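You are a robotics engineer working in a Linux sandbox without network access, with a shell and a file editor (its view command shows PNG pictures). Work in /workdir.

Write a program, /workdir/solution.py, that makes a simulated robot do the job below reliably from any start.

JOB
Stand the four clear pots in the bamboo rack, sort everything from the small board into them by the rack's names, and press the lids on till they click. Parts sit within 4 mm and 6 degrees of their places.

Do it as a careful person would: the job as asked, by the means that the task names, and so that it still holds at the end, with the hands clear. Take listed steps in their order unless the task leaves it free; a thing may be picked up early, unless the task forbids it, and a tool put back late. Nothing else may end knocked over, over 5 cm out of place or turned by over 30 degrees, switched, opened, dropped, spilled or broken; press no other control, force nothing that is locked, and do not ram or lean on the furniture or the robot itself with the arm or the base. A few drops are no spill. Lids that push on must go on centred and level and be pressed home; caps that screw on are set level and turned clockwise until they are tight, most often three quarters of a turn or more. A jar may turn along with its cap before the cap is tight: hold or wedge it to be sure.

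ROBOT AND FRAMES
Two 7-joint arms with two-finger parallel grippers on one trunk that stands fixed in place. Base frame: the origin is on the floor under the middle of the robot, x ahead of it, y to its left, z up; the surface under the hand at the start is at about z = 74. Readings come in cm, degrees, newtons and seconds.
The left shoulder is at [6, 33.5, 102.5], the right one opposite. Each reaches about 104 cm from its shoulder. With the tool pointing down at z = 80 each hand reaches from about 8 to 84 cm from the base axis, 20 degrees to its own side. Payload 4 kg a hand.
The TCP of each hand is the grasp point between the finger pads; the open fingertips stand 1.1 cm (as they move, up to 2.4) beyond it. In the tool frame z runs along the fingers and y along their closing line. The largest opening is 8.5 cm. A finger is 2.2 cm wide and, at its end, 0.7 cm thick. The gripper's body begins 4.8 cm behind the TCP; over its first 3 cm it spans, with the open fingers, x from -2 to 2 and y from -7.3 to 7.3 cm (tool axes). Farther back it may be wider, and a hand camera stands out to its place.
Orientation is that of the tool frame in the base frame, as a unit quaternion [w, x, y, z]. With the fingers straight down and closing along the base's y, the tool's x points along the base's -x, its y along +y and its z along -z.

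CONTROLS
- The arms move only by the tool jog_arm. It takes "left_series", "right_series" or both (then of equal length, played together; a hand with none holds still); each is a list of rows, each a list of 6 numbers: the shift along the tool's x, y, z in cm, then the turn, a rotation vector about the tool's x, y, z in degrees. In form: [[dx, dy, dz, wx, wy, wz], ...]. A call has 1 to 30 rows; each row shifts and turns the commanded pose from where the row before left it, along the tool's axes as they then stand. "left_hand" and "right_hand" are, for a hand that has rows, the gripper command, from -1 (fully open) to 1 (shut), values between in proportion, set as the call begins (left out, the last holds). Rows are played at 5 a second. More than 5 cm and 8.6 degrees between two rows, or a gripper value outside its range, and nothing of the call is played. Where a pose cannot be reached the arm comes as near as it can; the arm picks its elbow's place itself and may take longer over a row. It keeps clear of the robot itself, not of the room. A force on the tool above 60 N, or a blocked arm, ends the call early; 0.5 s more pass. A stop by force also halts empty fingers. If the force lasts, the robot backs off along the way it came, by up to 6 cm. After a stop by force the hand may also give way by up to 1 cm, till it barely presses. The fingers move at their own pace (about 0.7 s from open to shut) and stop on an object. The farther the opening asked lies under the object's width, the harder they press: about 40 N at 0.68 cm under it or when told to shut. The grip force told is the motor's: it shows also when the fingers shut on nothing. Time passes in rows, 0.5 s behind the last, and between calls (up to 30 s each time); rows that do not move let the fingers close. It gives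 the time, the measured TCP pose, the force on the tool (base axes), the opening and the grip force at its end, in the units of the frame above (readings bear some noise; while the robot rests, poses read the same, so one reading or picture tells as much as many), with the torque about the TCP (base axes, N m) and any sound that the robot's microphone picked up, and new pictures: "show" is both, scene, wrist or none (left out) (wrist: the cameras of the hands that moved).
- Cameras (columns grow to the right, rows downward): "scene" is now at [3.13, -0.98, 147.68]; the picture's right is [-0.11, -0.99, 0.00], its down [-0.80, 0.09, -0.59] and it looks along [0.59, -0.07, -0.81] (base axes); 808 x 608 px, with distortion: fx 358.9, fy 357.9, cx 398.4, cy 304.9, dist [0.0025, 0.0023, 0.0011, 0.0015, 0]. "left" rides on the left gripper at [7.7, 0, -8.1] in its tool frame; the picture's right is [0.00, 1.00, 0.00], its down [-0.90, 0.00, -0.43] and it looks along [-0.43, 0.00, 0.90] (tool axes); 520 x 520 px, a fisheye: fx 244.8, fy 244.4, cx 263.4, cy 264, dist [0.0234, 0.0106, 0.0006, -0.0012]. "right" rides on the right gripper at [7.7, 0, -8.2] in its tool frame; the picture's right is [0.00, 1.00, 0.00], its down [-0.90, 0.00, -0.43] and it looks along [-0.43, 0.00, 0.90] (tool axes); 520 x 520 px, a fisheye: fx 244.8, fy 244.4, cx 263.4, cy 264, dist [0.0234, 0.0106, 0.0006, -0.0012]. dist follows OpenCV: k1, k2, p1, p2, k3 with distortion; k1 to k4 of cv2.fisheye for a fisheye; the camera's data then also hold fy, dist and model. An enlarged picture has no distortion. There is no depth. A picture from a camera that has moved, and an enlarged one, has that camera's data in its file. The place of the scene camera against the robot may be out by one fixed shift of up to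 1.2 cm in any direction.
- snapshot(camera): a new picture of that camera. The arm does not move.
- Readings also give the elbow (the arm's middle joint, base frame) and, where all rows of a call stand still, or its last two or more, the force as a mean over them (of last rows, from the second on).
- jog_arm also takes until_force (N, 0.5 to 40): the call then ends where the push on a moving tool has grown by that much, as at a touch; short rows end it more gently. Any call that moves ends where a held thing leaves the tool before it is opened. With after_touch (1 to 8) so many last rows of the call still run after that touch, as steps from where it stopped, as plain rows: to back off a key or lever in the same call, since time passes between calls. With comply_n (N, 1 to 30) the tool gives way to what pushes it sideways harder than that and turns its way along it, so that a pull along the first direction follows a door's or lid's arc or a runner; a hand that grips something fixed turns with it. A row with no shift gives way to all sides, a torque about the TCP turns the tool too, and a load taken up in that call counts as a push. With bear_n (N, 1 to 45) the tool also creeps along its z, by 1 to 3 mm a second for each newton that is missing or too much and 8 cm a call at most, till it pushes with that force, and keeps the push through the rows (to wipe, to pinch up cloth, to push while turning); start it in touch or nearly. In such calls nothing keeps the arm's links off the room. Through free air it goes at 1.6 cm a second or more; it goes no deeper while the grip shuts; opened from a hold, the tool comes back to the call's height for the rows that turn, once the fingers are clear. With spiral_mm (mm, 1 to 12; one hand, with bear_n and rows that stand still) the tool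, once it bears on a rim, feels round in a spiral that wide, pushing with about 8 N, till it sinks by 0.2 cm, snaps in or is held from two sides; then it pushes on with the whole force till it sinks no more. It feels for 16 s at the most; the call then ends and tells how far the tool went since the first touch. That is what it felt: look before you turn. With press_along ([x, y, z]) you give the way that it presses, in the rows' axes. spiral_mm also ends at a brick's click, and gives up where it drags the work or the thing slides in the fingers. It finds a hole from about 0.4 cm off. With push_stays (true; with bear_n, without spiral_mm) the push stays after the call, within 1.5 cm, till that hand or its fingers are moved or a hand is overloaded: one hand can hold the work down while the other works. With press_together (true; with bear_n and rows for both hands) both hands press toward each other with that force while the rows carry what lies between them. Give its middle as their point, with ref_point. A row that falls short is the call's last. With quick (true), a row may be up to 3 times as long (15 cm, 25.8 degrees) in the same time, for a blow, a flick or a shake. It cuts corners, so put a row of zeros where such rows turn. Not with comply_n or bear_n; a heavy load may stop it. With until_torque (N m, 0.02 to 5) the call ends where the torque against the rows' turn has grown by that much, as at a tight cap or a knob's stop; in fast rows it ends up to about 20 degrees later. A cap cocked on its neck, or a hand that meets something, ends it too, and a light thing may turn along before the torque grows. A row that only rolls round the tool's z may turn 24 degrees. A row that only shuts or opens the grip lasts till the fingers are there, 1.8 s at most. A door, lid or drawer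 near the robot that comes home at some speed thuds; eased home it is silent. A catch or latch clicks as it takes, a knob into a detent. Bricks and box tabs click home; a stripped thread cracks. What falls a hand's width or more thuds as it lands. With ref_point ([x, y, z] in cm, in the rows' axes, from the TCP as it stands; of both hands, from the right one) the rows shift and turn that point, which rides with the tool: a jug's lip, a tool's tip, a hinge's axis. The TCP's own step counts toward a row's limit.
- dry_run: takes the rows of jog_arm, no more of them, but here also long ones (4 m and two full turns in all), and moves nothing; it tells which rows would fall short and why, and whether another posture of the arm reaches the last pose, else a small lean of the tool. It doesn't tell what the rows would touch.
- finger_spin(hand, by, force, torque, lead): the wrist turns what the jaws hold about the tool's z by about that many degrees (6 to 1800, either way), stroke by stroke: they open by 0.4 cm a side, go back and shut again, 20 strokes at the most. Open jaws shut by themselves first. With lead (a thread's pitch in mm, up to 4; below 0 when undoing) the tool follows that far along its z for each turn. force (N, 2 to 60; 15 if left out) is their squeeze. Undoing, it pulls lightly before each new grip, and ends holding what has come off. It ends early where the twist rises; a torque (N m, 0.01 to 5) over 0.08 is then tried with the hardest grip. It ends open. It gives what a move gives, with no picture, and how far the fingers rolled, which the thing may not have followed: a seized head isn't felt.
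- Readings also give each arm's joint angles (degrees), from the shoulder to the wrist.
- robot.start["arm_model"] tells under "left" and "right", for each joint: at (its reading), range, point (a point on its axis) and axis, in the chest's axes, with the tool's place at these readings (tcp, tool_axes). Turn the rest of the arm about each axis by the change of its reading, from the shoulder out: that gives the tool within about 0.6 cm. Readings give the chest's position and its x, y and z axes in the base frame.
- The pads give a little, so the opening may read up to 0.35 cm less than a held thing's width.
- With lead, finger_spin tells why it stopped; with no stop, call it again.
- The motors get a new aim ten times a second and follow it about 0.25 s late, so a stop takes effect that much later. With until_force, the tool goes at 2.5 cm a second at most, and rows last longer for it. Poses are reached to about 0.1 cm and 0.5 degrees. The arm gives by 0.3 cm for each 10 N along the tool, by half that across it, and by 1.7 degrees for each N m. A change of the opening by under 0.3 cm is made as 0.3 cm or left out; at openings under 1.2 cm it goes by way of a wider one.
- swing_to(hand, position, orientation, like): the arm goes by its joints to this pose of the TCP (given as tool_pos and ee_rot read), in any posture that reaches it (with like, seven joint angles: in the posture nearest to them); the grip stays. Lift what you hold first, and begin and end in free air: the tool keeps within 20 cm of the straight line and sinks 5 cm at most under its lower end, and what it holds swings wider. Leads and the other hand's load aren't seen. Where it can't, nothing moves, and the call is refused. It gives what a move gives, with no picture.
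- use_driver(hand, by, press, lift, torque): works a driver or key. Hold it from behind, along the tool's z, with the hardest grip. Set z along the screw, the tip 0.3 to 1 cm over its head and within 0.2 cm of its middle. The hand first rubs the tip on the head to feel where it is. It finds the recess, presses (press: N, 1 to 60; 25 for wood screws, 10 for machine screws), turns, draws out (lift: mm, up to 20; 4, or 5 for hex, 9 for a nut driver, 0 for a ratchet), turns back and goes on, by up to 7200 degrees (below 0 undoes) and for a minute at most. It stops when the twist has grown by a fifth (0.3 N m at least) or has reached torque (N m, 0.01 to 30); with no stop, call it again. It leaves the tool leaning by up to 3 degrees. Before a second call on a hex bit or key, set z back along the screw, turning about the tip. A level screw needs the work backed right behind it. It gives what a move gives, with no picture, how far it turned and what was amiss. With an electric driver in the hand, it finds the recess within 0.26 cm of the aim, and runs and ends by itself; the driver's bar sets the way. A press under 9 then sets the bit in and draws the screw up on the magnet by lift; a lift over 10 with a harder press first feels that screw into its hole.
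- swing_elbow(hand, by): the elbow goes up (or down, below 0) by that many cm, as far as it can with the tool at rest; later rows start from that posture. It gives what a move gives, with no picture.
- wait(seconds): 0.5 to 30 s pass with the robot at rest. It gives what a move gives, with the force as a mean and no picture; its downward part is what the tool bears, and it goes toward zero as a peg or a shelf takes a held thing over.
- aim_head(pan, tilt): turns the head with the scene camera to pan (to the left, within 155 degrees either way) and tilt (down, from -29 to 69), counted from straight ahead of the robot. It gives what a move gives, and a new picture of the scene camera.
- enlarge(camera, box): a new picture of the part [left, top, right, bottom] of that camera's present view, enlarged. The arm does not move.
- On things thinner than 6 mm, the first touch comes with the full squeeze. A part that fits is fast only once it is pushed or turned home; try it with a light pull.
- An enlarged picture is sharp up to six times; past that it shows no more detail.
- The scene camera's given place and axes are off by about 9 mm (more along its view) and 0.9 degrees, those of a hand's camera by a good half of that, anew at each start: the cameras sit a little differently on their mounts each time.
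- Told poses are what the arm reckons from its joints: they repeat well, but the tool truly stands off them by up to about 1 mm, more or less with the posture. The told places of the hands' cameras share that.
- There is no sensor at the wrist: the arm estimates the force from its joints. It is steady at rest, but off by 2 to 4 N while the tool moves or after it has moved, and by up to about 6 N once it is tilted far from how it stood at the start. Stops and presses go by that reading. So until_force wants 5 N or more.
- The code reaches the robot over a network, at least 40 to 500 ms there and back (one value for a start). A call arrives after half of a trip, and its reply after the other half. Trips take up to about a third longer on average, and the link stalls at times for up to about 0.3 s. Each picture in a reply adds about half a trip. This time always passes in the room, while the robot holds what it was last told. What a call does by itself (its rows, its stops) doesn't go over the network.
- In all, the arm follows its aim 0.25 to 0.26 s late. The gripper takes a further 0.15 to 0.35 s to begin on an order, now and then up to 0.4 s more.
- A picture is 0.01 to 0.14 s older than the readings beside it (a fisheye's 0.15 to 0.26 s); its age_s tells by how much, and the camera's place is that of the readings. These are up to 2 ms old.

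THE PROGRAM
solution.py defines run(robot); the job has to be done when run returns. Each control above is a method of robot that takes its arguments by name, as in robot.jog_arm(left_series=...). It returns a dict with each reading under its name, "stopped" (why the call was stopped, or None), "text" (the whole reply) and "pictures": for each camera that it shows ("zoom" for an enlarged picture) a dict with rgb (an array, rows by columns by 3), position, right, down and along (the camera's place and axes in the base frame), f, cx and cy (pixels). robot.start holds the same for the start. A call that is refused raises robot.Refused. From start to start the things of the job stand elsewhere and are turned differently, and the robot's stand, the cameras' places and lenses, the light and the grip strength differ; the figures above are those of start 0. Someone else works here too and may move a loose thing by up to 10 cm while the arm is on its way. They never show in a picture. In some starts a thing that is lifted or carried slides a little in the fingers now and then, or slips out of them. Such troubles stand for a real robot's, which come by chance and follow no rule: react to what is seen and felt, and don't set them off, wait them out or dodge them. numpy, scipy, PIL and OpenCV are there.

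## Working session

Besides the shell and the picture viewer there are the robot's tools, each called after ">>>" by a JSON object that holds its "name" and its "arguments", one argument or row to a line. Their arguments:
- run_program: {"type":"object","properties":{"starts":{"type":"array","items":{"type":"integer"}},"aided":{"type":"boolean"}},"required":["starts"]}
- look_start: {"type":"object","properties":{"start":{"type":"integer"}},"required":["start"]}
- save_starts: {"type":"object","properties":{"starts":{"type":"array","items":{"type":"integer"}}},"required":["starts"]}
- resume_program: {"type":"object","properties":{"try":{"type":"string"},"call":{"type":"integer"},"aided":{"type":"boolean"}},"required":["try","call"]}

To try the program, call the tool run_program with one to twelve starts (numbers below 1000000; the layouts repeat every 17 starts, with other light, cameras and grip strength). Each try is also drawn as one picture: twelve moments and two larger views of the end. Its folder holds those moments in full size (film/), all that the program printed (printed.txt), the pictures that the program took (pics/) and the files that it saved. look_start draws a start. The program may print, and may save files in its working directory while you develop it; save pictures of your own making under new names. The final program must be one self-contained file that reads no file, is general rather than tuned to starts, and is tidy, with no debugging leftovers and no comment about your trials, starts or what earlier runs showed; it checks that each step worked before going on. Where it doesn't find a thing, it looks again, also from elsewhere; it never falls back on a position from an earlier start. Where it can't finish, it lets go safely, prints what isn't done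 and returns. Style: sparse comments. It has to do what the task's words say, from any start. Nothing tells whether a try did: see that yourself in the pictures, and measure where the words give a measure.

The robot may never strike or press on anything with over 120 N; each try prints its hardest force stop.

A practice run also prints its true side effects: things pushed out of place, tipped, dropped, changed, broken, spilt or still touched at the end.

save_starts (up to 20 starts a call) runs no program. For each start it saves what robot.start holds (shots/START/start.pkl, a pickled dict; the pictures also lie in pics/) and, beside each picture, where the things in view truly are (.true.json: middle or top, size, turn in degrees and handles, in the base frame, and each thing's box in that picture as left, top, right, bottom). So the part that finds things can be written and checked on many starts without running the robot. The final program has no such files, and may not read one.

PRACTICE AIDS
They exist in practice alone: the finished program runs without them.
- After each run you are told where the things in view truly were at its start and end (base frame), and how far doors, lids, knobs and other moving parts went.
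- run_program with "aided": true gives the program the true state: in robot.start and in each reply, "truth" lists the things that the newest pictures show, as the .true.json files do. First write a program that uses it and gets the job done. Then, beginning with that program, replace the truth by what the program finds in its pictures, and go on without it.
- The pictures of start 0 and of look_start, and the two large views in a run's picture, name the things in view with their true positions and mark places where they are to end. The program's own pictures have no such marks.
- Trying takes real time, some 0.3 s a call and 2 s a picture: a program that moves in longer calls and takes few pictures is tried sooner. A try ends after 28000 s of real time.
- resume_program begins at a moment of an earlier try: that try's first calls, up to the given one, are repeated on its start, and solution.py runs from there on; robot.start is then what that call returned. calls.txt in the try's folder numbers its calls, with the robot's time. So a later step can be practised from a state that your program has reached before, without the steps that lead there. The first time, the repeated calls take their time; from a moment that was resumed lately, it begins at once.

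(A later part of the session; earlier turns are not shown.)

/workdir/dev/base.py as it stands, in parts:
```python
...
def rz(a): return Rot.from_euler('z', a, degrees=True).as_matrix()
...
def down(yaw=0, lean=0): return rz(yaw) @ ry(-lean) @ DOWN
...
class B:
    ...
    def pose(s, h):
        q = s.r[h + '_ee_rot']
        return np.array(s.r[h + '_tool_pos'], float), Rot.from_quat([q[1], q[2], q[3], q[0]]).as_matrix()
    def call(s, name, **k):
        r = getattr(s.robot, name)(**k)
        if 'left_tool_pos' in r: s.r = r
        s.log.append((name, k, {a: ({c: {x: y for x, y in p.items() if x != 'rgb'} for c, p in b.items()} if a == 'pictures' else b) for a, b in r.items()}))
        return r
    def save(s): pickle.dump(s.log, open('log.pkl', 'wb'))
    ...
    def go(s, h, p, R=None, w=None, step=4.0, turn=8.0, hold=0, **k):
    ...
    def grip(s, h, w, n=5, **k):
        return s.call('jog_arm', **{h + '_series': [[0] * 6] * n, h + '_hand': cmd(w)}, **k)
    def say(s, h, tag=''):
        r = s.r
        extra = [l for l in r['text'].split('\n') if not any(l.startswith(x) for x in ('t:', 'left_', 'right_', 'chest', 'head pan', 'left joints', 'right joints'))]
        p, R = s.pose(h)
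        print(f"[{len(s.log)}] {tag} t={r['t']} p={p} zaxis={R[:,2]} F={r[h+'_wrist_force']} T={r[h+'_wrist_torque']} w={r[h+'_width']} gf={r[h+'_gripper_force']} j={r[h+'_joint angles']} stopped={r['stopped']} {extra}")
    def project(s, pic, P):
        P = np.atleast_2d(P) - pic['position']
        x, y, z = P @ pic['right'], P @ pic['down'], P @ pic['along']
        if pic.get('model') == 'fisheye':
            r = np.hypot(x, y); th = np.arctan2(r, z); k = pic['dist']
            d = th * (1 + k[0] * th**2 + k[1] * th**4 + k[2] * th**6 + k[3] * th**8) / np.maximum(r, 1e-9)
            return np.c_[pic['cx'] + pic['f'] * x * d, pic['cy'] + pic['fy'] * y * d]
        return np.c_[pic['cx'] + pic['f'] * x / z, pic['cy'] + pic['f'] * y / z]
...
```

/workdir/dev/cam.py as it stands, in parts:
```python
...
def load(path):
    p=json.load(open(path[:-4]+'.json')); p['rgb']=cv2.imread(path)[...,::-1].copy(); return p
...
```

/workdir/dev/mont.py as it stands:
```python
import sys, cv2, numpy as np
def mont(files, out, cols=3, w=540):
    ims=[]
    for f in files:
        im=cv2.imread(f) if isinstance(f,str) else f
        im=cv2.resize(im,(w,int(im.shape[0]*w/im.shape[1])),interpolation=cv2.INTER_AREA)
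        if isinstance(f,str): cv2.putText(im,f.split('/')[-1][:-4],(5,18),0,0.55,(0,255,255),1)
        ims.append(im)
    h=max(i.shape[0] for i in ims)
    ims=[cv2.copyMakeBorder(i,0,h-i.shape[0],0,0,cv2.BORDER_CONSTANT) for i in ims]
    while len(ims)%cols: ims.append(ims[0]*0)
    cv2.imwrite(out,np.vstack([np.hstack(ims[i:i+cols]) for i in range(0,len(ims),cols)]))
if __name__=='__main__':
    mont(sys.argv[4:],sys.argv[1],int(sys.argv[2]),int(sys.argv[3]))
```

```bash
cd /workdir; sed -e "s/stopped=stopped in row \([0-9]*\).*/STOP row \1/" -e 's/stopped=None//' runs/008_start0/printed.txt | head -40 | cut -c1-200; ls runs/008_start0/pics/*.png | sed 's/.*\///' | tr '\n' ' '; python3 dev/mont.py dev/m0.png 4 400 $(ls runs/008_start0/pics/*.png | grep -v scene | tail -n +3 | head -20)
```

```text
[2] swung t=6.9 p=[ 45.02 -18.03 100.03] zaxis=[-0.  0. -1.] F=[1.5, 1.0, 0.1] T=[-0.03, 0.33, -0.13] w=8.51 gf=0.2 j=[51.2, 20.0, 41.9, 95.5, -14.3, 70.0, 83.9]  []
[15.81, -21.89, 141.89]
[3]  t=8.6 p=[40.17 -7.85 85.89] zaxis=[ 0. -0. -1.] F=[2.5, 0.1, -0.1] T=[0.07, 0.4, 0.0] w=2.24 gf=0.0 j=[60.3, 31.9, 34.6, 107.3, -23.5, 48.2, 76.3]  []
[17.69, -13.71, 137.98]
[4] down t=11.8 p=[40.25 -7.83 79.62] zaxis=[-0. -0. -1.] F=[0.8, 0.0, -0.2] T=[-0.02, 0.2, 0.23] w=2.24 gf=0.0 j=[56.0, 38.3, 28.9, 110.2, -28.4, 38.7, 80.3]  []
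[5] shut t=13.7 p=[40.36 -7.82 79.85] zaxis=[ 0.01 -0.   -1.  ] F=[2.0, 0.4, 3.4] T=[-0.19, -0.01, -0.06] w=0.56 gf=37.3 j=[56.5, 37.9, 29.2, 110.7, -28.2, 38.0, 79.9]  []
    prep pot [44.5, -7.9, 76.8] -179.0 2 [74.0, 79.6]
[6] lift t=14.9 p=[40.13 -7.83 82.86] zaxis=[-0. -0. -1.] F=[1.2, -0.5, 1.1] T=[0.13, 0.35, -0.12] w=0.53 gf=37.4 j=[58.6, 34.9, 32.4, 109.0, -26.3, 43.7, 78.6]  []
    prep pot [44.2, -7.9, 79.7] -178.0 3 [76.7, 82.7]
[9] over t=17.7 p=[57.09 -7.59 82.91] zaxis=[-0. -0. -1.] F=[0.5, 0.6, -2.9] T=[-0.11, 0.01, 0.07] w=0.53 gf=37.4 j=[43.0, 49.7, 31.8, 77.1, -27.1, 60.9, 82.7]  []
    prep pot [61.2, -7.6, 79.8] -178.0 4 [76.8, 82.7]
[61.1  -7.69 75.  ]
[10] set t=20.6 p=[57.09 -7.54 80.62] zaxis=[ 0.01 -0.   -1.  ] F=[1.2, 2.1, 1.3] T=[-0.23, 0.2, -0.05] w=0.53 gf=37.6 j=[42.6, 51.1, 30.5, 78.7, -27.7, 57.1, 83.2] STOP row 11
    prep pot [61.2, -7.6, 77.5] -178.0 3 [74.6, 80.4]
[11] open t=22.6 p=[57.07 -7.54 80.58] zaxis=[ 0.  0. -1.] F=[0.4, -0.1, -1.1] T=[0.04, 0.2, -0.02] w=1.99 gf=0.1 j=[42.3, 51.4, 30.3, 78.2, -27.7, 57.8, 83.2]  []
    prep pot [61.2, -7.6, 77.3] -178.0 0 [74.6, 80.0]
    prep pot [61.2, -7.6, 77.3] -178.0 0 [74.6, 80.0]
[13]  t=26.0 p=[ 45.06 -35.04  92.07] zaxis=[ 0. -0. -1.] F=[1.0, 0.9, 0.9] T=[-0.11, 0.29, 0.11] w=1.99 gf=0.1 j=[25.7, 22.0, 38.4, 108.9, -16.4, 54.4, 110.3]  []
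[20.8, -26.61, 141.27]
[14]  t=28.6 p=[54.04 22.71 88.44] zaxis=[ 0. -0. -1.] F=[0.8, 0.2, 0.2] T=[-0.01, 0.0, 0.22] w=3.84 gf=0.1 j=[-10.4, 39.3, -36.9, 90.4, 26.2, 59.0, 154.3]  []
[15] down t=33.4 p=[53.93 22.73 78.06] zaxis=[-0. -0. -1.] F=[0.7, 0.4, 1.7] T=[0.07, 0.13, 0.19] w=3.84 gf=0.1 j=[-7.4, 48.2, -31.6, 96.0, 33.0, 45.4, 148.7]  []
[16] w2.7 t=35.0 p=[53.93 22.74 78.06] zaxis=[-0. -0. -1.] F=[0.6, 0.3, 1.6] T=[0.09, 0.14, 0.19] w=2.72 gf=0.1 j=[-7.4, 48.2, -31.6, 96.0, 33.0, 45.4, 148.7]  []
[17] w2.4 t=36.1 p=[53.93 22.74 78.06] zaxis=[-0. -0. -1.] F=[0.7, 0.3, 1.7] T=[0.07, 0.14, 0.2] w=2.44 gf=0.0 j=[-7.4, 48.2, -31.6, 96.0, 33.0, 45.4, 148.7]  []
[18] w2.1 t=37.3 p=[53.93 22.74 78.06] zaxis=[-0. -0. -1.] F=[0.6, 0.4, 1.7] T=[0.07, 0.13, 0.19] w=2.13 gf=0.1 j=[-7.4, 48.2, -31.6, 96.0, 33.0, 45.4, 148.7]  []
[19] w1.8 t=39.2 p=[53.93 22.73 78.07] zaxis=[-0. -0. -1.] F=[0.6, 0.4, 1.7] T=[0.06, 0.13, 0.2] w=1.96 gf=4.8 j=[-7.4, 48.2, -31.6, 96.0, 33.0, 45.4, 148.7]  []
[20] w1.5 t=40.6 p=[53.94 22.73 78.08] zaxis=[-0. -0. -1.] F=[0.5, 0.4, 1.8] T=[0.07, 0.13, 0.19] w=1.93 gf=18.8 j=[-7.4, 48.2, -31.6, 96.0, 33.0, 45.4, 148.7]  []
[21] w1.2 t=42.3 p=[53.94 22.73 78.08] zaxis=[ 0. -0. -1.] F=[0.1, 0.6, 4.3] T=[0.06, 0.13, 0.19] w=1.88 gf=24.7 j=[-7.4, 48.1, -31.6, 96.0, 33.0, 45.4, 148.7]  []
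[22]  t=43.2 p=[53.99 22.72 84.98] zaxis=[-0. -0. -1.] F=[0.0, 0.5, -0.1] T=[-0.05, 0.12, 0.05] w=1.88 gf=24.7 j=[-9.9, 42.3, -36.0, 92.7, 28.9, 54.6, 152.0]  []
    small jalapeno [54.0, 22.6, 83.3] 121.0 0 [82.3, 84.4]
[23]  t=46.6 p=[61.27 -7.67 84.78] zaxis=[ 0.    0.01 -1.  ] F=[-0.4, 1.3, 0.3] T=[-0.23, 0.05, 0.09] w=1.88 gf=24.4 j=[34.7, 63.9, -6.4, 36.1, 6.3, 80.2, 41.4]  []
    small jalapeno [61.4, -7.5, 83.1] -131.0 0 [82.1, 84.2]
[24] in pot t=51.5 p=[61.3  -7.62 77.68] zaxis=[ 0.01  0.01 -1.  ] F=[-0.5, 1.0, 1.6] T=[-0.05, -0.04, 0.3] w=1.88 gf=24.8 j=[34.4, 67.6, -6.4, 41.1, 6.6, 71.5, 41.1] STOP row 20
    small jalapeno [61.5, -7.4, 76.0] -131.0 0 [75.0, 77.1]
[25]  t=53.4 p=[61.35 -7.66 77.86] zaxis=[ 0.  0. -1.] F=[0.6, 0.8, 4.2] T=[0.01, 0.17, 0.23] w=2.72 gf=0.3 j=[34.4, 67.6, -6.4, 40.8, 6.6, 71.8, 41.2]  []
    small jalapeno [61.5, -7.5, 76.0] -130.0 0 [75.0, 77.0]
    small jalapeno [61.5, -7.5, 76.0] -130.0 0 [75.0, 77.0]
    prep pot [61.3, -7.6, 77.3] -178.0 0 [74.6, 80.0]
[28]  t=59.5 p=[ 45.27 -45.4   85.97] zaxis=[ 0. -0. -1.] F=[0.4, 0.9, 1.2] T=[0.01, 0.33, 0.06] w=4.48 gf=0.1 j=[7.1, 30.4, 35.0, 109.9, -23.2, 46.8, 130.3]  []
[27.51, -31.0, 138.61]
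[29] touch lid t=64.7 p=[ 45.29 -45.19  77.17] zaxis=[ 0. -0. -1.] F=[2.0, -0.1, 2.1] T=[0.24, 0.41, 0.13] w=4.48 gf=0.1 j=[1.2, 40.0, 26.8, 113.8, -31.6, 33.4, 137.1]  []
000_left.png 000_right.png 000_scene.png 004_right.png 006_right.png 008_right.png 008_scene.png 009_scene.png 010_zoom.png 011_right.png 012_right.png 014_right.png 015_right.png 018_left.png 019_left.png 028_left.png 029_left.png 031_left.png 032_left.png 034_left.png 036_right.png 038_right.png 041_right.png 042_right.png 042_scene.png 043_left.png 
```

View /workdir/dev/m0.png

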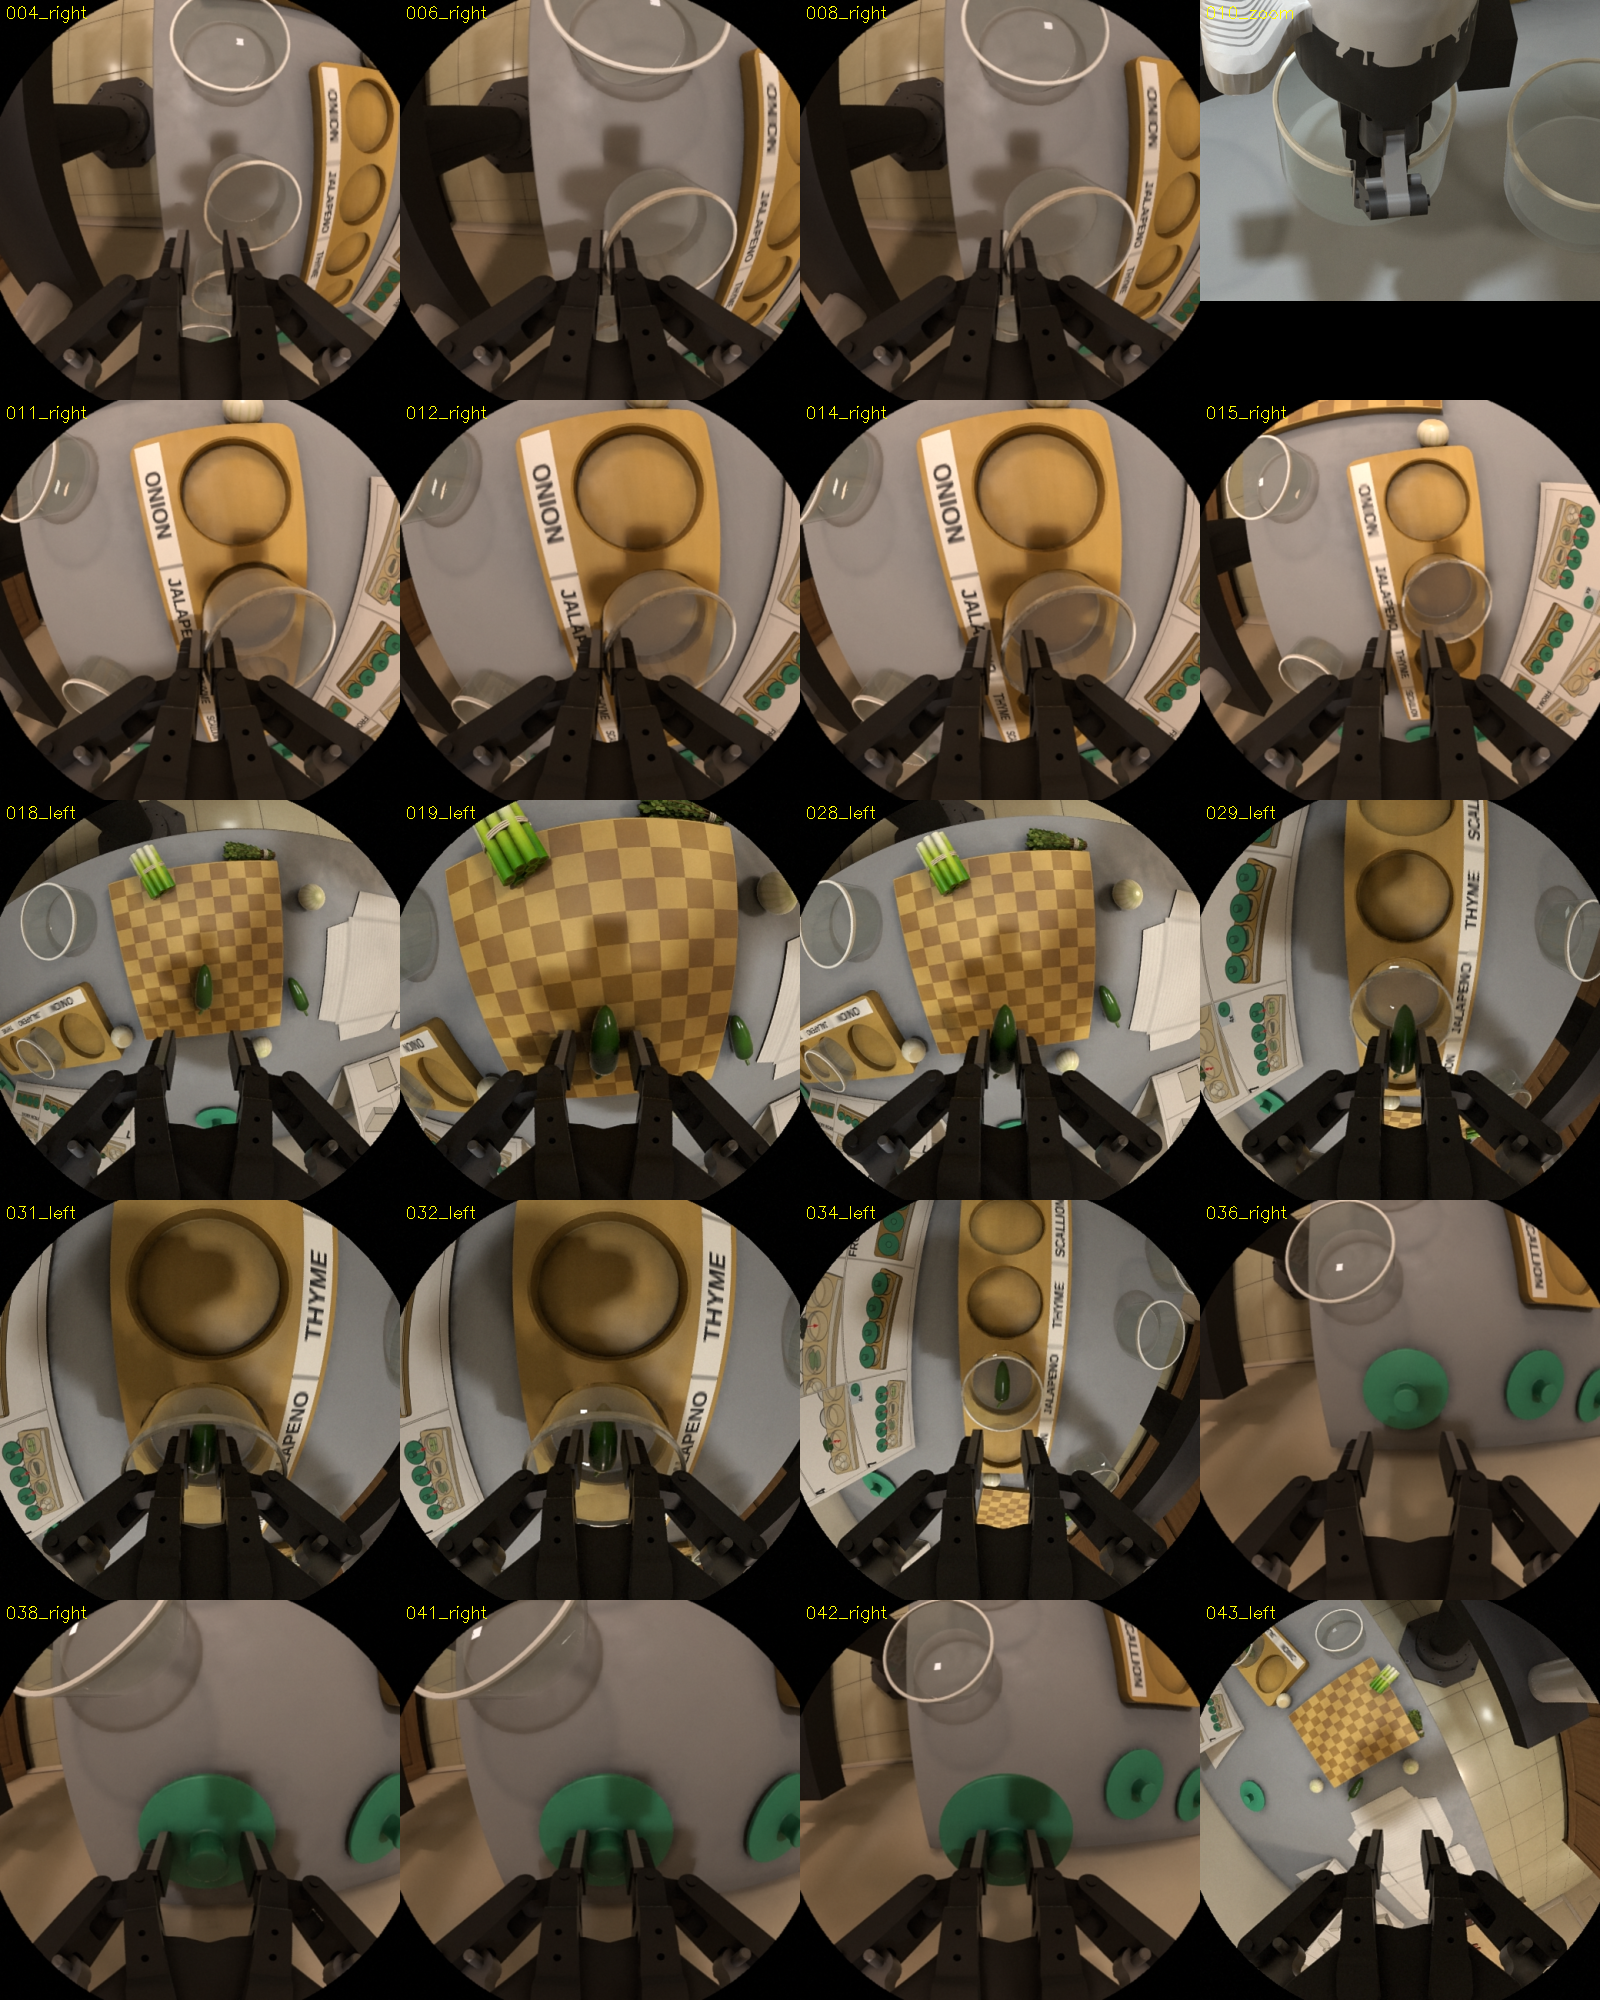

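```bash
cd /workdir; cat >> dev/base.py <<'EOF'
    def tr(s, name, p):
        ts = [t for t in s.r['truth'] if t['name'] == name]
        if not ts: print('   none'); return
        t = min(ts, key=lambda t: np.linalg.norm(np.array(t['centre'][:2]) - np.array(p[:2])))
        print('   ', t['name'], t['centre'], t['yaw'], t['tilt'], t['foot_top_z']); return t
EOF
sed -i "s/j={r\[h+'_joint angles'\]} stopped={r\['stopped'\]} {extra}/{'STOP' if r['stopped'] else ''} {[e[:90] for e in extra if not e.startswith('stopped in')]}/" dev/base.py
cat > dev/e3.py <<'EOF'
def run(robot):
    b = B(robot); h = 'right'; tr = b.tr
    potc = np.array([61.3, -7.6, 77.3])
    t = tr('prep pot lid', [45.3, -45.3])
    off = np.array(t['centre']) - b.pose(h)[0]
    b.go(h, np.r_[potc[:2] - off[:2] + [0.25, 0], 86], show='wrist'); b.say(h); tr('prep pot lid', potc)
    b.go('left', [61, 22, 84], rz(-90) @ down(0, 50), show='wrist'); b.say('left')
    pic = b.r['pictures']['left']; u, v = b.project(pic, np.r_[potc[:2], 82])[0]; print(u, v)
    box = [int(u - 50), int(v - 50), int(u + 50), int(v + 50)]
    b.call('enlarge', camera='left', box=box)
    b.go(h, np.r_[potc[:2] - off[:2] + [0.25, 0], 80], step=0.3, until_force=6, show='wrist'); b.say(h, 'touch'); tr('prep pot lid', potc); tr('prep pot', potc)
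    b.call('enlarge', camera='left', box=box)
    for f in (10, 20, 30, 40):
        b.call('jog_arm', right_series=[[0] * 6] * 10, bear_n=f, show='wrist'); b.say(h, f'bear{f}'); tr('prep pot lid', potc); tr('prep pot', potc)
    b.call('enlarge', camera='left', box=box)
    b.grip(h, 4.5); b.say(h)
    b.go(h, np.r_[potc[:2], 92], show='wrist'); b.say(h); tr('prep pot lid', potc); tr('prep pot', potc)
    b.call('enlarge', camera='left', box=box)
    b.save()
EOF
cat dev/base.py dev/e3.py > solution.py
```

```text
(no output)
```

>>> {"name": "resume_program", "arguments": {
  "try": "008_start0",
  "call": 32,
  "aided": true
}}

```text
start 0: the program ran to its end; ended at 95 s after 13 calls; force stops 0; side effects: none; picture: runs/009_start0/film.png
truly, at the start (base frame, cm): bamboo prep rack middle [60.9, -12.9, 75.0], turned -80.0 degrees; prep pot middle [42.0, 6.4, 76.7], turned -80.0 degrees; prep pot middle [44.5, -7.8, 76.7], turned -178.0 degrees; prep pot middle [43.0, -19.6, 76.7], turned 93.0 degrees; prep pot middle [40.0, -31.6, 76.7], turned 3.0 degrees; small peeled onion middle [64.5, 30.3, 75.6], turned 104.0 degrees; small peeled onion middle [43.8, 37.2, 75.6], turned 28.0 degrees; small peeled onion middle [60.0, 9.9, 75.5], turned 70.0 degrees; small jalapeno middle [57.0, 35.8, 75.1], turned -157.0 degrees; small jalapeno middle [54.0, 22.7, 76.4], turned 123.0 degrees; thyme bunch middle [38.4, 29.8, 74.9], turned -142.0 degrees; scallion bunch middle [39.8, 19.2, 76.4], turned -26.0 degrees; prep pot lid middle [45.3, -45.3, 75.6], turned -107.0 degrees; prep pot lid middle [61.9, -44.3, 75.6], turned 74.0 degrees; prep pot lid middle [76.1, -45.3, 75.6], turned 167.0 degrees; prep pot lid middle [85.2, 21.9, 75.6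], turned -103.0 degrees
truly, at the end (base frame, cm): bamboo prep rack middle [61.3, -12.8, 75.0], turned -81.0 degrees; prep pot middle [42.0, 6.4, 76.7], turned -80.0 degrees; prep pot middle [61.8, -7.5, 77.3], turned -177.0 degrees; prep pot middle [43.0, -19.6, 76.7], turned 93.0 degrees; prep pot middle [40.0, -31.6, 76.7], turned 3.0 degrees; small peeled onion middle [64.5, 30.3, 75.6], turned 104.0 degrees; small peeled onion middle [43.8, 37.2, 75.6], turned 28.0 degrees; small peeled onion middle [60.0, 9.9, 75.5], turned 71.0 degrees; small jalapeno middle [57.0, 35.8, 75.1], turned -157.0 degrees; small jalapeno middle [63.6, -7.3, 75.7], turned -59.0 degrees; thyme bunch middle [38.4, 29.8, 74.9], turned -142.0 degrees; scallion bunch middle [39.8, 19.2, 76.4], turned -26.0 degrees; prep pot lid middle [61.8, -7.5, 81.1], turned -107.0 degrees; prep pot lid middle [61.9, -44.3, 75.6], turned 74.0 degrees; prep pot lid middle [76.1, -45.3, 75.6], turned 167.0 degrees; prep pot lid middle [85.2, 21.9, 75.6], turned -103.0 degrees
    prep pot lid [45.3, -45.6, 84.2] -107.0 0 [82.5, 85.9]
[1]  t=72.0 p=[61.64 -7.41 85.96] zaxis=[-0. -0. -1.] F=[0.9, -0.8, -1.3] T=[0.1, 0.21, 0.09] w=2.41 gf=40.1  []
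    prep pot lid [61.6, -7.6, 84.1] -107.0 0 [82.5, 85.8]
[2]  t=76.9 p=[56.91 25.19 89.15] zaxis=[ 0.24 -0.64 -0.73] F=[1.5, -0.5, 2.2] T=[0.27, 0.24, 0.38] w=2.72 gf=0.0  ['left hand out of reach, approached as far as the arm can: row 16 (row 16: joint 7 at its e']
187.16303652822114 293.25181847165453
[4] touch t=80.0 p=[61.63 -7.45 82.99] zaxis=[ 0. -0. -1.] F=[1.2, -0.3, 0.5] T=[0.1, 0.31, 0.1] w=2.41 gf=39.9 STOP []
    prep pot lid [61.6, -7.6, 81.2] -107.0 0 [79.5, 82.9]
    prep pot [61.5, -7.6, 77.3] -177.0 0 [74.6, 80.0]
[6] bear10 t=82.7 p=[61.65 -7.41 82.96] zaxis=[ 0. -0. -1.] F=[-2.3, -1.9, 10.2] T=[0.04, 0.43, 0.08] w=2.41 gf=39.8  []
    prep pot lid [61.6, -7.6, 81.2] -107.0 0 [79.5, 82.8]
    prep pot [61.6, -7.6, 77.3] -177.0 0 [74.6, 80.0]
[7] bear20 t=85.3 p=[61.7  -7.39 82.93] zaxis=[ 0.  0. -1.] F=[-5.5, -2.6, 20.4] T=[-0.02, 0.55, 0.09] w=2.41 gf=40.3  []
    prep pot lid [61.7, -7.6, 81.1] -107.0 0 [79.5, 82.8]
    prep pot [61.6, -7.6, 77.3] -177.0 0 [74.6, 80.0]
[8] bear30 t=87.9 p=[61.73 -7.37 82.84] zaxis=[ 0.01  0.   -1.  ] F=[-8.7, -5.0, 30.0] T=[0.03, 0.46, 0.05] w=2.41 gf=39.9  ['heard: snap']
    prep pot lid [61.7, -7.5, 81.0] -107.0 0 [79.4, 82.7]
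    prep pot [61.7, -7.5, 77.3] -177.0 0 [74.6, 80.0]
[9] bear40 t=90.5 p=[61.79 -7.3  82.81] zaxis=[ 0.01  0.   -1.  ] F=[-11.9, -6.6, 39.7] T=[0.0, 0.54, 0.02] w=2.41 gf=39.7  []
    prep pot lid [61.8, -7.5, 81.0] -107.0 0 [79.4, 82.7]
    prep pot [61.8, -7.5, 77.3] -177.0 0 [74.6, 80.0]
[11]  t=93.4 p=[61.79 -7.33 82.84] zaxis=[ 0.01  0.01 -1.  ] F=[0.0, 1.5, 0.0] T=[-0.29, 0.09, 0.06] w=4.56 gf=0.0  []
[12]  t=94.5 p=[61.28 -7.68 89.14] zaxis=[ 0. -0. -1.] F=[0.7, -0.1, -1.1] T=[-0.04, 0.27, -0.04] w=4.56 gf=0.0  []
    prep pot lid [61.8, -7.5, 81.1] -107.0 0 [79.4, 82.7]
    prep pot [61.8, -7.5, 77.3] -177.0 0 [74.6, 80.0]
```

```bash
cd /workdir; python3 - <<'EOF'
import pickle
L=pickle.load(open('runs/009_start0/log.pkl','rb'))
for i in (7,11):
    n,k,r=L[i]; print(n,k); print('\n'.join(l for l in r['text'].split('\n') if not l.startswith('left') and not l.startswith('chest'))); print([k for k in r if 'left' not in k and 'right' not in k])
print(L[7][2]['heard'] if 'heard' in L[7][2] else None)
EOF
python3 dev/mont.py dev/m0.png 4 400 $(ls runs/009_start0/pics/*zoom.png)  $(ls runs/009_start0/pics/*right.png | sed -n '2p;3p;6p;8p')
```

```text
jog_arm {'right_series': [[0, 0, 0, 0, 0, 0], [0, 0, 0, 0, 0, 0], [0, 0, 0, 0, 0, 0], [0, 0, 0, 0, 0, 0], [0, 0, 0, 0, 0, 0], [0, 0, 0, 0, 0, 0], [0, 0, 0, 0, 0, 0], [0, 0, 0, 0, 0, 0], [0, 0, 0, 0, 0, 0], [0, 0, 0, 0, 0, 0]], 'bear_n': 30, 'show': 'wrist'}
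t: 87.9
right_tool_pos: [61.73, -7.37, 82.84]
right_ee_rot: [0.002, 0.707, 0.707, 0.004]
right_wrist_force: [-8.7, -5.0, 30.0]
right_mean force: [-8.15, -4.59, 28.18]
right_wrist_torque: [0.03, 0.46, 0.05]
right_width: 2.41
right_gripper_force: 39.9
right_joint angles: [38.8, 54.5, 31.1, 66.1, -27.5, 65.8, 82.3]
right_elbow: [33.21, -11.91, 126.61]
right joints allow a turn about the tool's z of: [270.0, -140.0]
head pan, tilt: [-6.4, 53.9]
heard: snap
['stopped', 'text', 't', 'chest position', 'chest axes', 'head pan, tilt', 'heard', 'truth', 'pictures']
jog_arm {'right_series': [[-0.07293773945307717, -0.1286809208982051, -3.0554448986984677, 0.0, 0.0, 0.0], [-0.07293773945307717, -0.1286809208982051, -3.0554448986984677, 0.0, 0.0, 0.0], [-0.07293773945307717, -0.1286809208982051, -3.0554448986984677, 0.0, 0.0, 0.0]], 'show': 'wrist'}
t: 94.5
right_tool_pos: [61.28, -7.68, 89.14]
right_ee_rot: [0.002, 0.708, 0.706, -0.001]
right_wrist_force: [0.7, -0.1, -1.1]
right_wrist_torque: [-0.04, 0.27, -0.04]
right_width: 4.56
right_gripper_force: 0.0
right_joint angles: [38.5, 49.8, 31.0, 62.8, -24.1, 73.2, 80.0]
right_elbow: [31.71, -13.39, 129.39]
right joints allow a turn about the tool's z of: [270.0, -130.0]
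head pan, tilt: [-6.4, 53.9]
['stopped', 'text', 't', 'chest position', 'chest axes', 'head pan, tilt', 'truth', 'pictures']
snap
```

View /workdir/dev/m0.png

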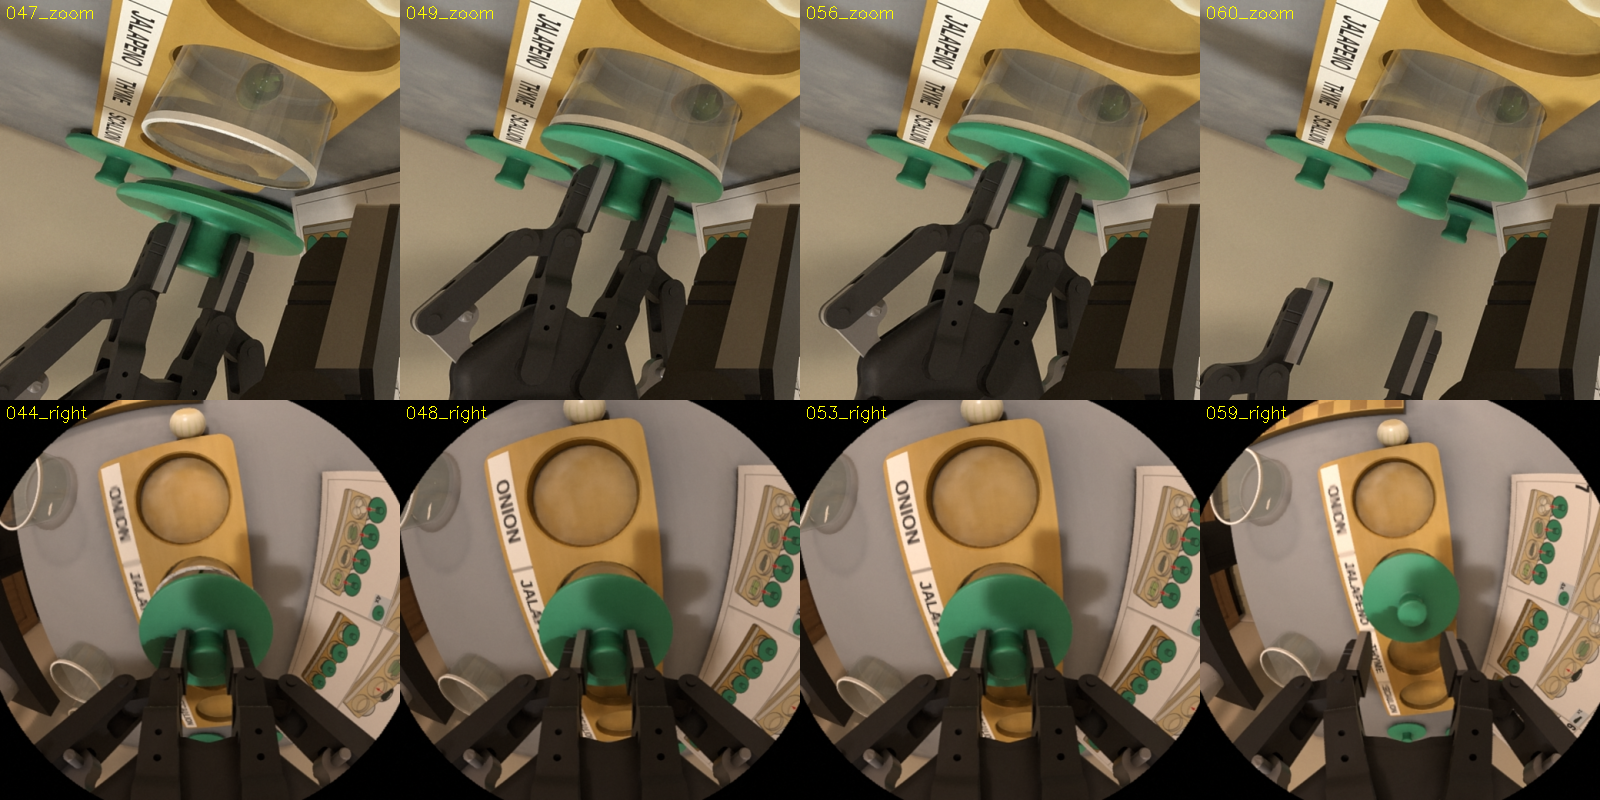

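```bash
cd /workdir; cat > dev/kin_test.py <<'EOF'
import numpy as np, pickle
from scipy.spatial.transform import Rotation as Rot
np.set_printoptions(precision=1, suppress=True, linewidth=170)
st=pickle.load(open('shots/0/start.pkl','rb'))
class Kin:
    def __init__(s,m,chest):
        s.at=np.radians(m['at']); s.pt=np.array(m['point'])+chest; s.ax=np.array(m['axis']); s.ax/=np.linalg.norm(s.ax,axis=1)[:,None]
        s.tcp=np.array(m['tcp'])+chest; s.R=Rot.from_matrix(np.array(m['tool_axes']).T).as_matrix(); s.rng=np.radians(m['range'])
    def fk(s,q):
        R=np.eye(3); t=np.zeros(3); P=[];A=[]
        for i in range(7):
            P.append(R@s.pt[i]+t); A.append(R@s.ax[i])
            Ri=Rot.from_rotvec(s.ax[i]*(q[i]-s.at[i])).as_matrix()
            t=t+R@(s.pt[i]-Ri@s.pt[i]); R=R@Ri
        return R@s.tcp+t,R@s.R,np.array(P),np.array(A)
    def step(s,q,p,R,W):
        for _ in range(4):
            p0,R0,P,A=s.fk(q)
            J=np.r_[np.cross(A,p0-P).T/30,A.T]; e=np.r_[(p-p0)/30,Rot.from_matrix(R@R0.T).as_rotvec()]
            q=q+W*(J.T@np.linalg.solve((J*W)@J.T+1e-5*np.eye(6),e))
        return q
K={h:Kin(st['arm_model'][h],np.array(st['chest position'])) for h in ('left','right')}
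def pose(r,h):
    q=r[h+'_ee_rot']; return np.array(r[h+'_tool_pos']),Rot.from_quat(q[1:]+q[:1]).as_matrix()
for run in ('005_start0','009_start0'):
    L=pickle.load(open(f'runs/{run}/log.pkl','rb')); last=st if run[2]=='5' else None
    for n,k,r in L:
        if 'left_tool_pos' not in r: continue
        for h in K:
            if n=='jog_arm' and h+'_series' in k and last and np.abs(k[h+'_series']).sum()>3:
                q=np.radians(last[h+'_joint angles']); p,R=pose(last,h); q0=q
                qa=np.radians(r[h+'_joint angles'])
                out=[]
                for W in (np.ones(7),):
                    q=q0; p,R=pose(last,h)
                    for row in k[h+'_series']:
                        for _ in range(2):
                            p=p+R@np.array(row[:3])/2; R=R@Rot.from_rotvec(np.radians(row[3:])/2).as_matrix(); q=K[h].step(q,p,R,W)
                    out.append(np.degrees(q))
                f=K[h].fk(qa)
                print(h,np.degrees(q0),'->',np.degrees(qa),'model',out[0],'fkerr',(f[0]-pose(r,h)[0])*10,'elb',f[2][3]-r[h+'_elbow'])
        last=r
EOF
python3 dev/kin_test.py; python3 -c "import PIL; print(PIL.__version__); from PIL import ImageFont, features; print(features.check('freetype2'), ImageFont.load_default(20))"; pip list 2>/dev/null | head -30
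```

```text
right [ -9.7  32.1 -45.7  83.   23.3  74.6 142.2] -> [-40.4  16.1 -50.1  83.6  12.2  85.7 170.5] model [-40.2  16.2 -50.1  83.6  12.4  85.9 170.3] fkerr [ 0.4  0.1 -0.1] elb [0.1 0.  0. ]
left [ -3.7  30.  -39.2  76.2  18.7  80.2 145.2] -> [ 19.6  12.7 -27.  120.7 108.1  48.2  51.2] model [ 19.6  12.2 -27.1 121.  108.   48.1  51.4] fkerr [-0.1 -0.6 -0.1] elb [ 0.1 -0.1 -0.1]
left [ 19.6  12.8 -27.  120.7 108.2  48.5  51.1] -> [ 14.8  13.3 -32.5 120.6 108.4  49.4 -38.5] model [ 14.6  13.4 -32.9 120.6 108.3  49.7 -38.1] fkerr [0.4 0.5 0.7] elb [-0.  0. -0.]
left [ 14.8  13.3 -32.5 120.6 108.4  49.4 -38.5] -> [-37.8  39.4 -73.8  88.   38.   81.4 142. ] model [-29.5  28.7 -51.   87.9  22.8  74.4 155.7] fkerr [0.5 0.4 0.2] elb [ 0. -0. -0.]
right [-40.1  16.2 -50.   83.5  12.4  85.9 170.3] -> [  6.9  37.9 -41.5  97.   29.3  56.5 120.9] model [  6.7  37.8 -41.6  97.   29.1  56.6 121.1] fkerr [-0.  -0.  -0.1] elb [ 0.  -0.  -0.1]
right [  6.9  37.9 -41.5  97.   29.3  56.5 120.9] -> [  6.9  54.4 -38.7  61.2  31.7  74.1 138.4] model [  7.   54.3 -38.5  61.4  31.8  73.8 138.3] fkerr [0.1 0.1 0.2] elb [ 0.  0. -0.]
right [  6.9  54.4 -38.7  61.2  31.7  74.1 138.4] -> [-27.2  47.7 -38.   80.   30.8  62.7 164.5] model [-29.   48.7 -40.9  79.9  33.3  63.7 163. ] fkerr [ 0.4 -0.5  0.2] elb [ 0. -0. -0.]
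left [-15.6  12.4 -15.6  92.1   3.3  76.1 119.1] -> [ -42.4  108.7 -132.6  102.6   88.8   93.2  175.3] model [-39.7  70.1 -57.7  79.9   3.9  53.  274.5] fkerr [ 0.4  0.  -0.3] elb [-0.  -0.1 -0.1]
right [ 39.3  52.8  32.9  63.8 -27.2  70.6  81.8] -> [ 39.   54.5  31.7  65.8 -27.6  66.8  82.3] model [ 39.2  56.8  31.5  67.2 -29.1  63.5  83.3] fkerr [ 0.1 -0.6  0.4] elb [-0. -0.  0.]
right [ 38.6  54.2  30.6  66.4 -27.   65.4  82.1] -> [ 38.5  49.8  31.   62.8 -24.1  73.2  80. ] model [ 38.9  48.1  32.4  61.1 -24.4  76.2  79.9] fkerr [-0.1  0.3  0.1] elb [ 0.  0. -0.]
12.3.0
True <PIL.ImageFont.FreeTypeFont object at 0x7f7bb326d7f0>
```

```bash
mkdir -p /workdir/dev/parts; cd /workdir/dev/parts; cat > 10_head.py <<'EOF'
"""Stand four pots in the rack, sort the vegetables into them by name, and press the lids on.

Lengths are in cm and angles in degrees, in the robot's base frame unless said otherwise.
"""
from dataclasses import dataclass, field, replace
from itertools import combinations, product

import cv2
import numpy as np
from numpy.linalg import norm
from scipy import ndimage, optimize

HANDS = ("left", "right")
SIDE = {"left": 1, "right": -1}
UP = np.array([0.0, 0.0, 1.0])
FINGERS_DOWN = np.diag([-1.0, 1.0, -1.0])
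FULL_OPENING = 8.5
STILL = [0.0] * 6

RACK_HALF = (21.0, 6.6)
RACK_HEIGHT = 2.0
WELL_ALONG = (-15.3, -5.1, 5.1, 15.3)
WELL_BACK = 1.1
WELL_FLOOR = 0.6
STRIP_HALF, STRIP_FRONT, STRIP_BACK = 20.5, -6.05, -4.05
BOARD_HALF = (11.0, 10.0)
BOARD_HEIGHT = 1.4
RIM_RADIUS, RIM_HEIGHT = 4.42, 5.28
POT_FLOOR = 0.4
POT_TAPER = 3.0
LID_RADIUS, LID_EDGE, LID_TOP = 4.7, 0.85, 1.1
KNOB_RADIUS, KNOB_TOP = 1.2, 3.3
PLUG_DEPTH = 0.6


class Setback(Exception):
    """A step did not work out; look again and choose anew."""


# ---------------------------------------------------------------- geometry

def unit(v):
    return v / np.maximum(norm(v, axis=-1, keepdims=True), 1e-9)


def turn(rotation_vector):
    return cv2.Rodrigues(np.radians(np.asarray(rotation_vector, float)))[0]


def turn_vector(rotation):
    return np.degrees(cv2.Rodrigues(np.ascontiguousarray(rotation))[0].ravel())


def about_z(angle):
    return turn([0, 0, angle])


def heading(angle):
    return np.array([np.cos(np.radians(angle)), np.sin(np.radians(angle)), 0.0])


def bearing(v):
    return np.degrees(np.arctan2(v[1], v[0]))


def wrap(angle, span=360):
    return (angle + span / 2) % span - span / 2


def angle_between(a, b):
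    return np.degrees(np.arccos(np.clip(unit(a) @ unit(b), -1, 1)))


def align(a, b):
    """The smallest rotation that takes direction a to direction b."""
    return turn(unit(np.cross(a, b)) * angle_between(a, b))


def at_height(p, z):
    return np.array([p[0], p[1], z])


def flat_distance(a, b):
    return float(norm(np.asarray(a)[:2] - np.asarray(b)[:2]))


def ring(count):
    a = np.linspace(0, 2 * np.pi, count, endpoint=False)
    return np.c_[np.cos(a), np.sin(a), np.zeros(count)]


@dataclass
class Pose:
    p: np.ndarray
    R: np.ndarray = field(default_factory=lambda: np.eye(3))

    def __matmul__(self, other):
        if isinstance(other, Pose):
            return Pose(self.p + self.R @ other.p, self.R @ other.R)
        return self.p + np.asarray(other, float) @ self.R.T

    def inverse(self):
        return Pose(-self.R.T @ self.p, self.R.T)

    def shifted(self, by):
        return Pose(self.p + by, self.R)

    def raised_to(self, z):
        return Pose(at_height(self.p, max(z, self.p[2])), self.R)

    def nudged(self, x):
        """Shifted by x[:3] and turned by x[3:], both in the outer frame."""
        return Pose(self.p + x[:3], turn(x[3:6]) @ self.R)

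    @property
    def axis(self):
        return self.R[:, 2]

    @property
    def tilt(self):
        return angle_between(self.axis, UP)


def tool_pose(p, yaw, pointing=-UP):
    return Pose(np.asarray(p, float), align(-UP, pointing) @ about_z(yaw) @ FINGERS_DOWN)


def yaw_and_lean(R):
    upright = align(R[:, 2], -UP) @ R
    yaw = bearing(-upright[:, 0])
    return yaw, turn_vector(about_z(-yaw) @ R @ FINGERS_DOWN)


def to_quaternion(R):
    v = np.radians(turn_vector(R))
    return [float(np.cos(norm(v) / 2))] + (unit(v) * np.sin(norm(v) / 2)).tolist()


def from_quaternion(q):
    v = np.array(q[1:], float)
    return turn(unit(v) * np.degrees(2 * np.arctan2(norm(v), q[0])))
EOF
cat > ../e4.py <<'EOF'
def run(robot):
    b = B(robot)
    pots = np.array([t['centre'] for t in b.r['truth'] if t['name'] == 'prep pot'])
    mid = pots.mean(0)
    def swing(h, P, like):
        b.call('swing_to', hand=h, position=P.p.tolist(), orientation=to_quaternion(P.R), like=like)
    def go(h, P):
        r = b.go(h, P.p, P.R, hold=1)
        if r['stopped'] or 'out of reach' in r['text']: print('TROUBLE', r['text'])
    park = {'left': tool_pose([50, 46, 112], 50), 'right': tool_pose([54, -34, 113], -45)}
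    swing('left', park['left'], [-25, 22, -10, 68, 4, 90, 140])
    swing('right', tool_pose([50, -22, 110], -45), [28, 20, 15, 72, -5, 88, 125])
    go('right', park['right'])
    print(b.r['left_joint angles'], b.r['right_joint angles'])
    pic = b.call('aim_head', pan=0, tilt=50)['pictures']['scene']
    for y0, y1 in ((12, 54), (-26, 16), (-64, -22)):
        c = b.project(pic, np.array([[x, y, 74] for x in (28, 98) for y in (y0, y1)]))
        b.call('enlarge', camera='scene', box=[int(v) for v in np.r_[c.min(0), c.max(0)]])
    for h, s in SIDE.items():
        for yaw, dy, z, lean in ((30, 4, 93, (0, 0)), (95, 8, 90, (0.3, 0)), (185, 6, 93, (0, 0)), (120, 8, 92, (0, -0.4))):
            R = tool_pose([0, 0, 0], s * yaw, unit(np.array([lean[0], s * lean[1], -1.0])))
            go(h, Pose(at_height(mid, z) + [0, s * dy, 0], R.R))
            b.call('snapshot', camera=h)
        go(h, park[h])
        print(b.r[h + '_joint angles'])
    b.save()
EOF
cd /workdir; cat dev/parts/10_head.py dev/base.py dev/e4.py > solution.py
```

```text
(no output)
```

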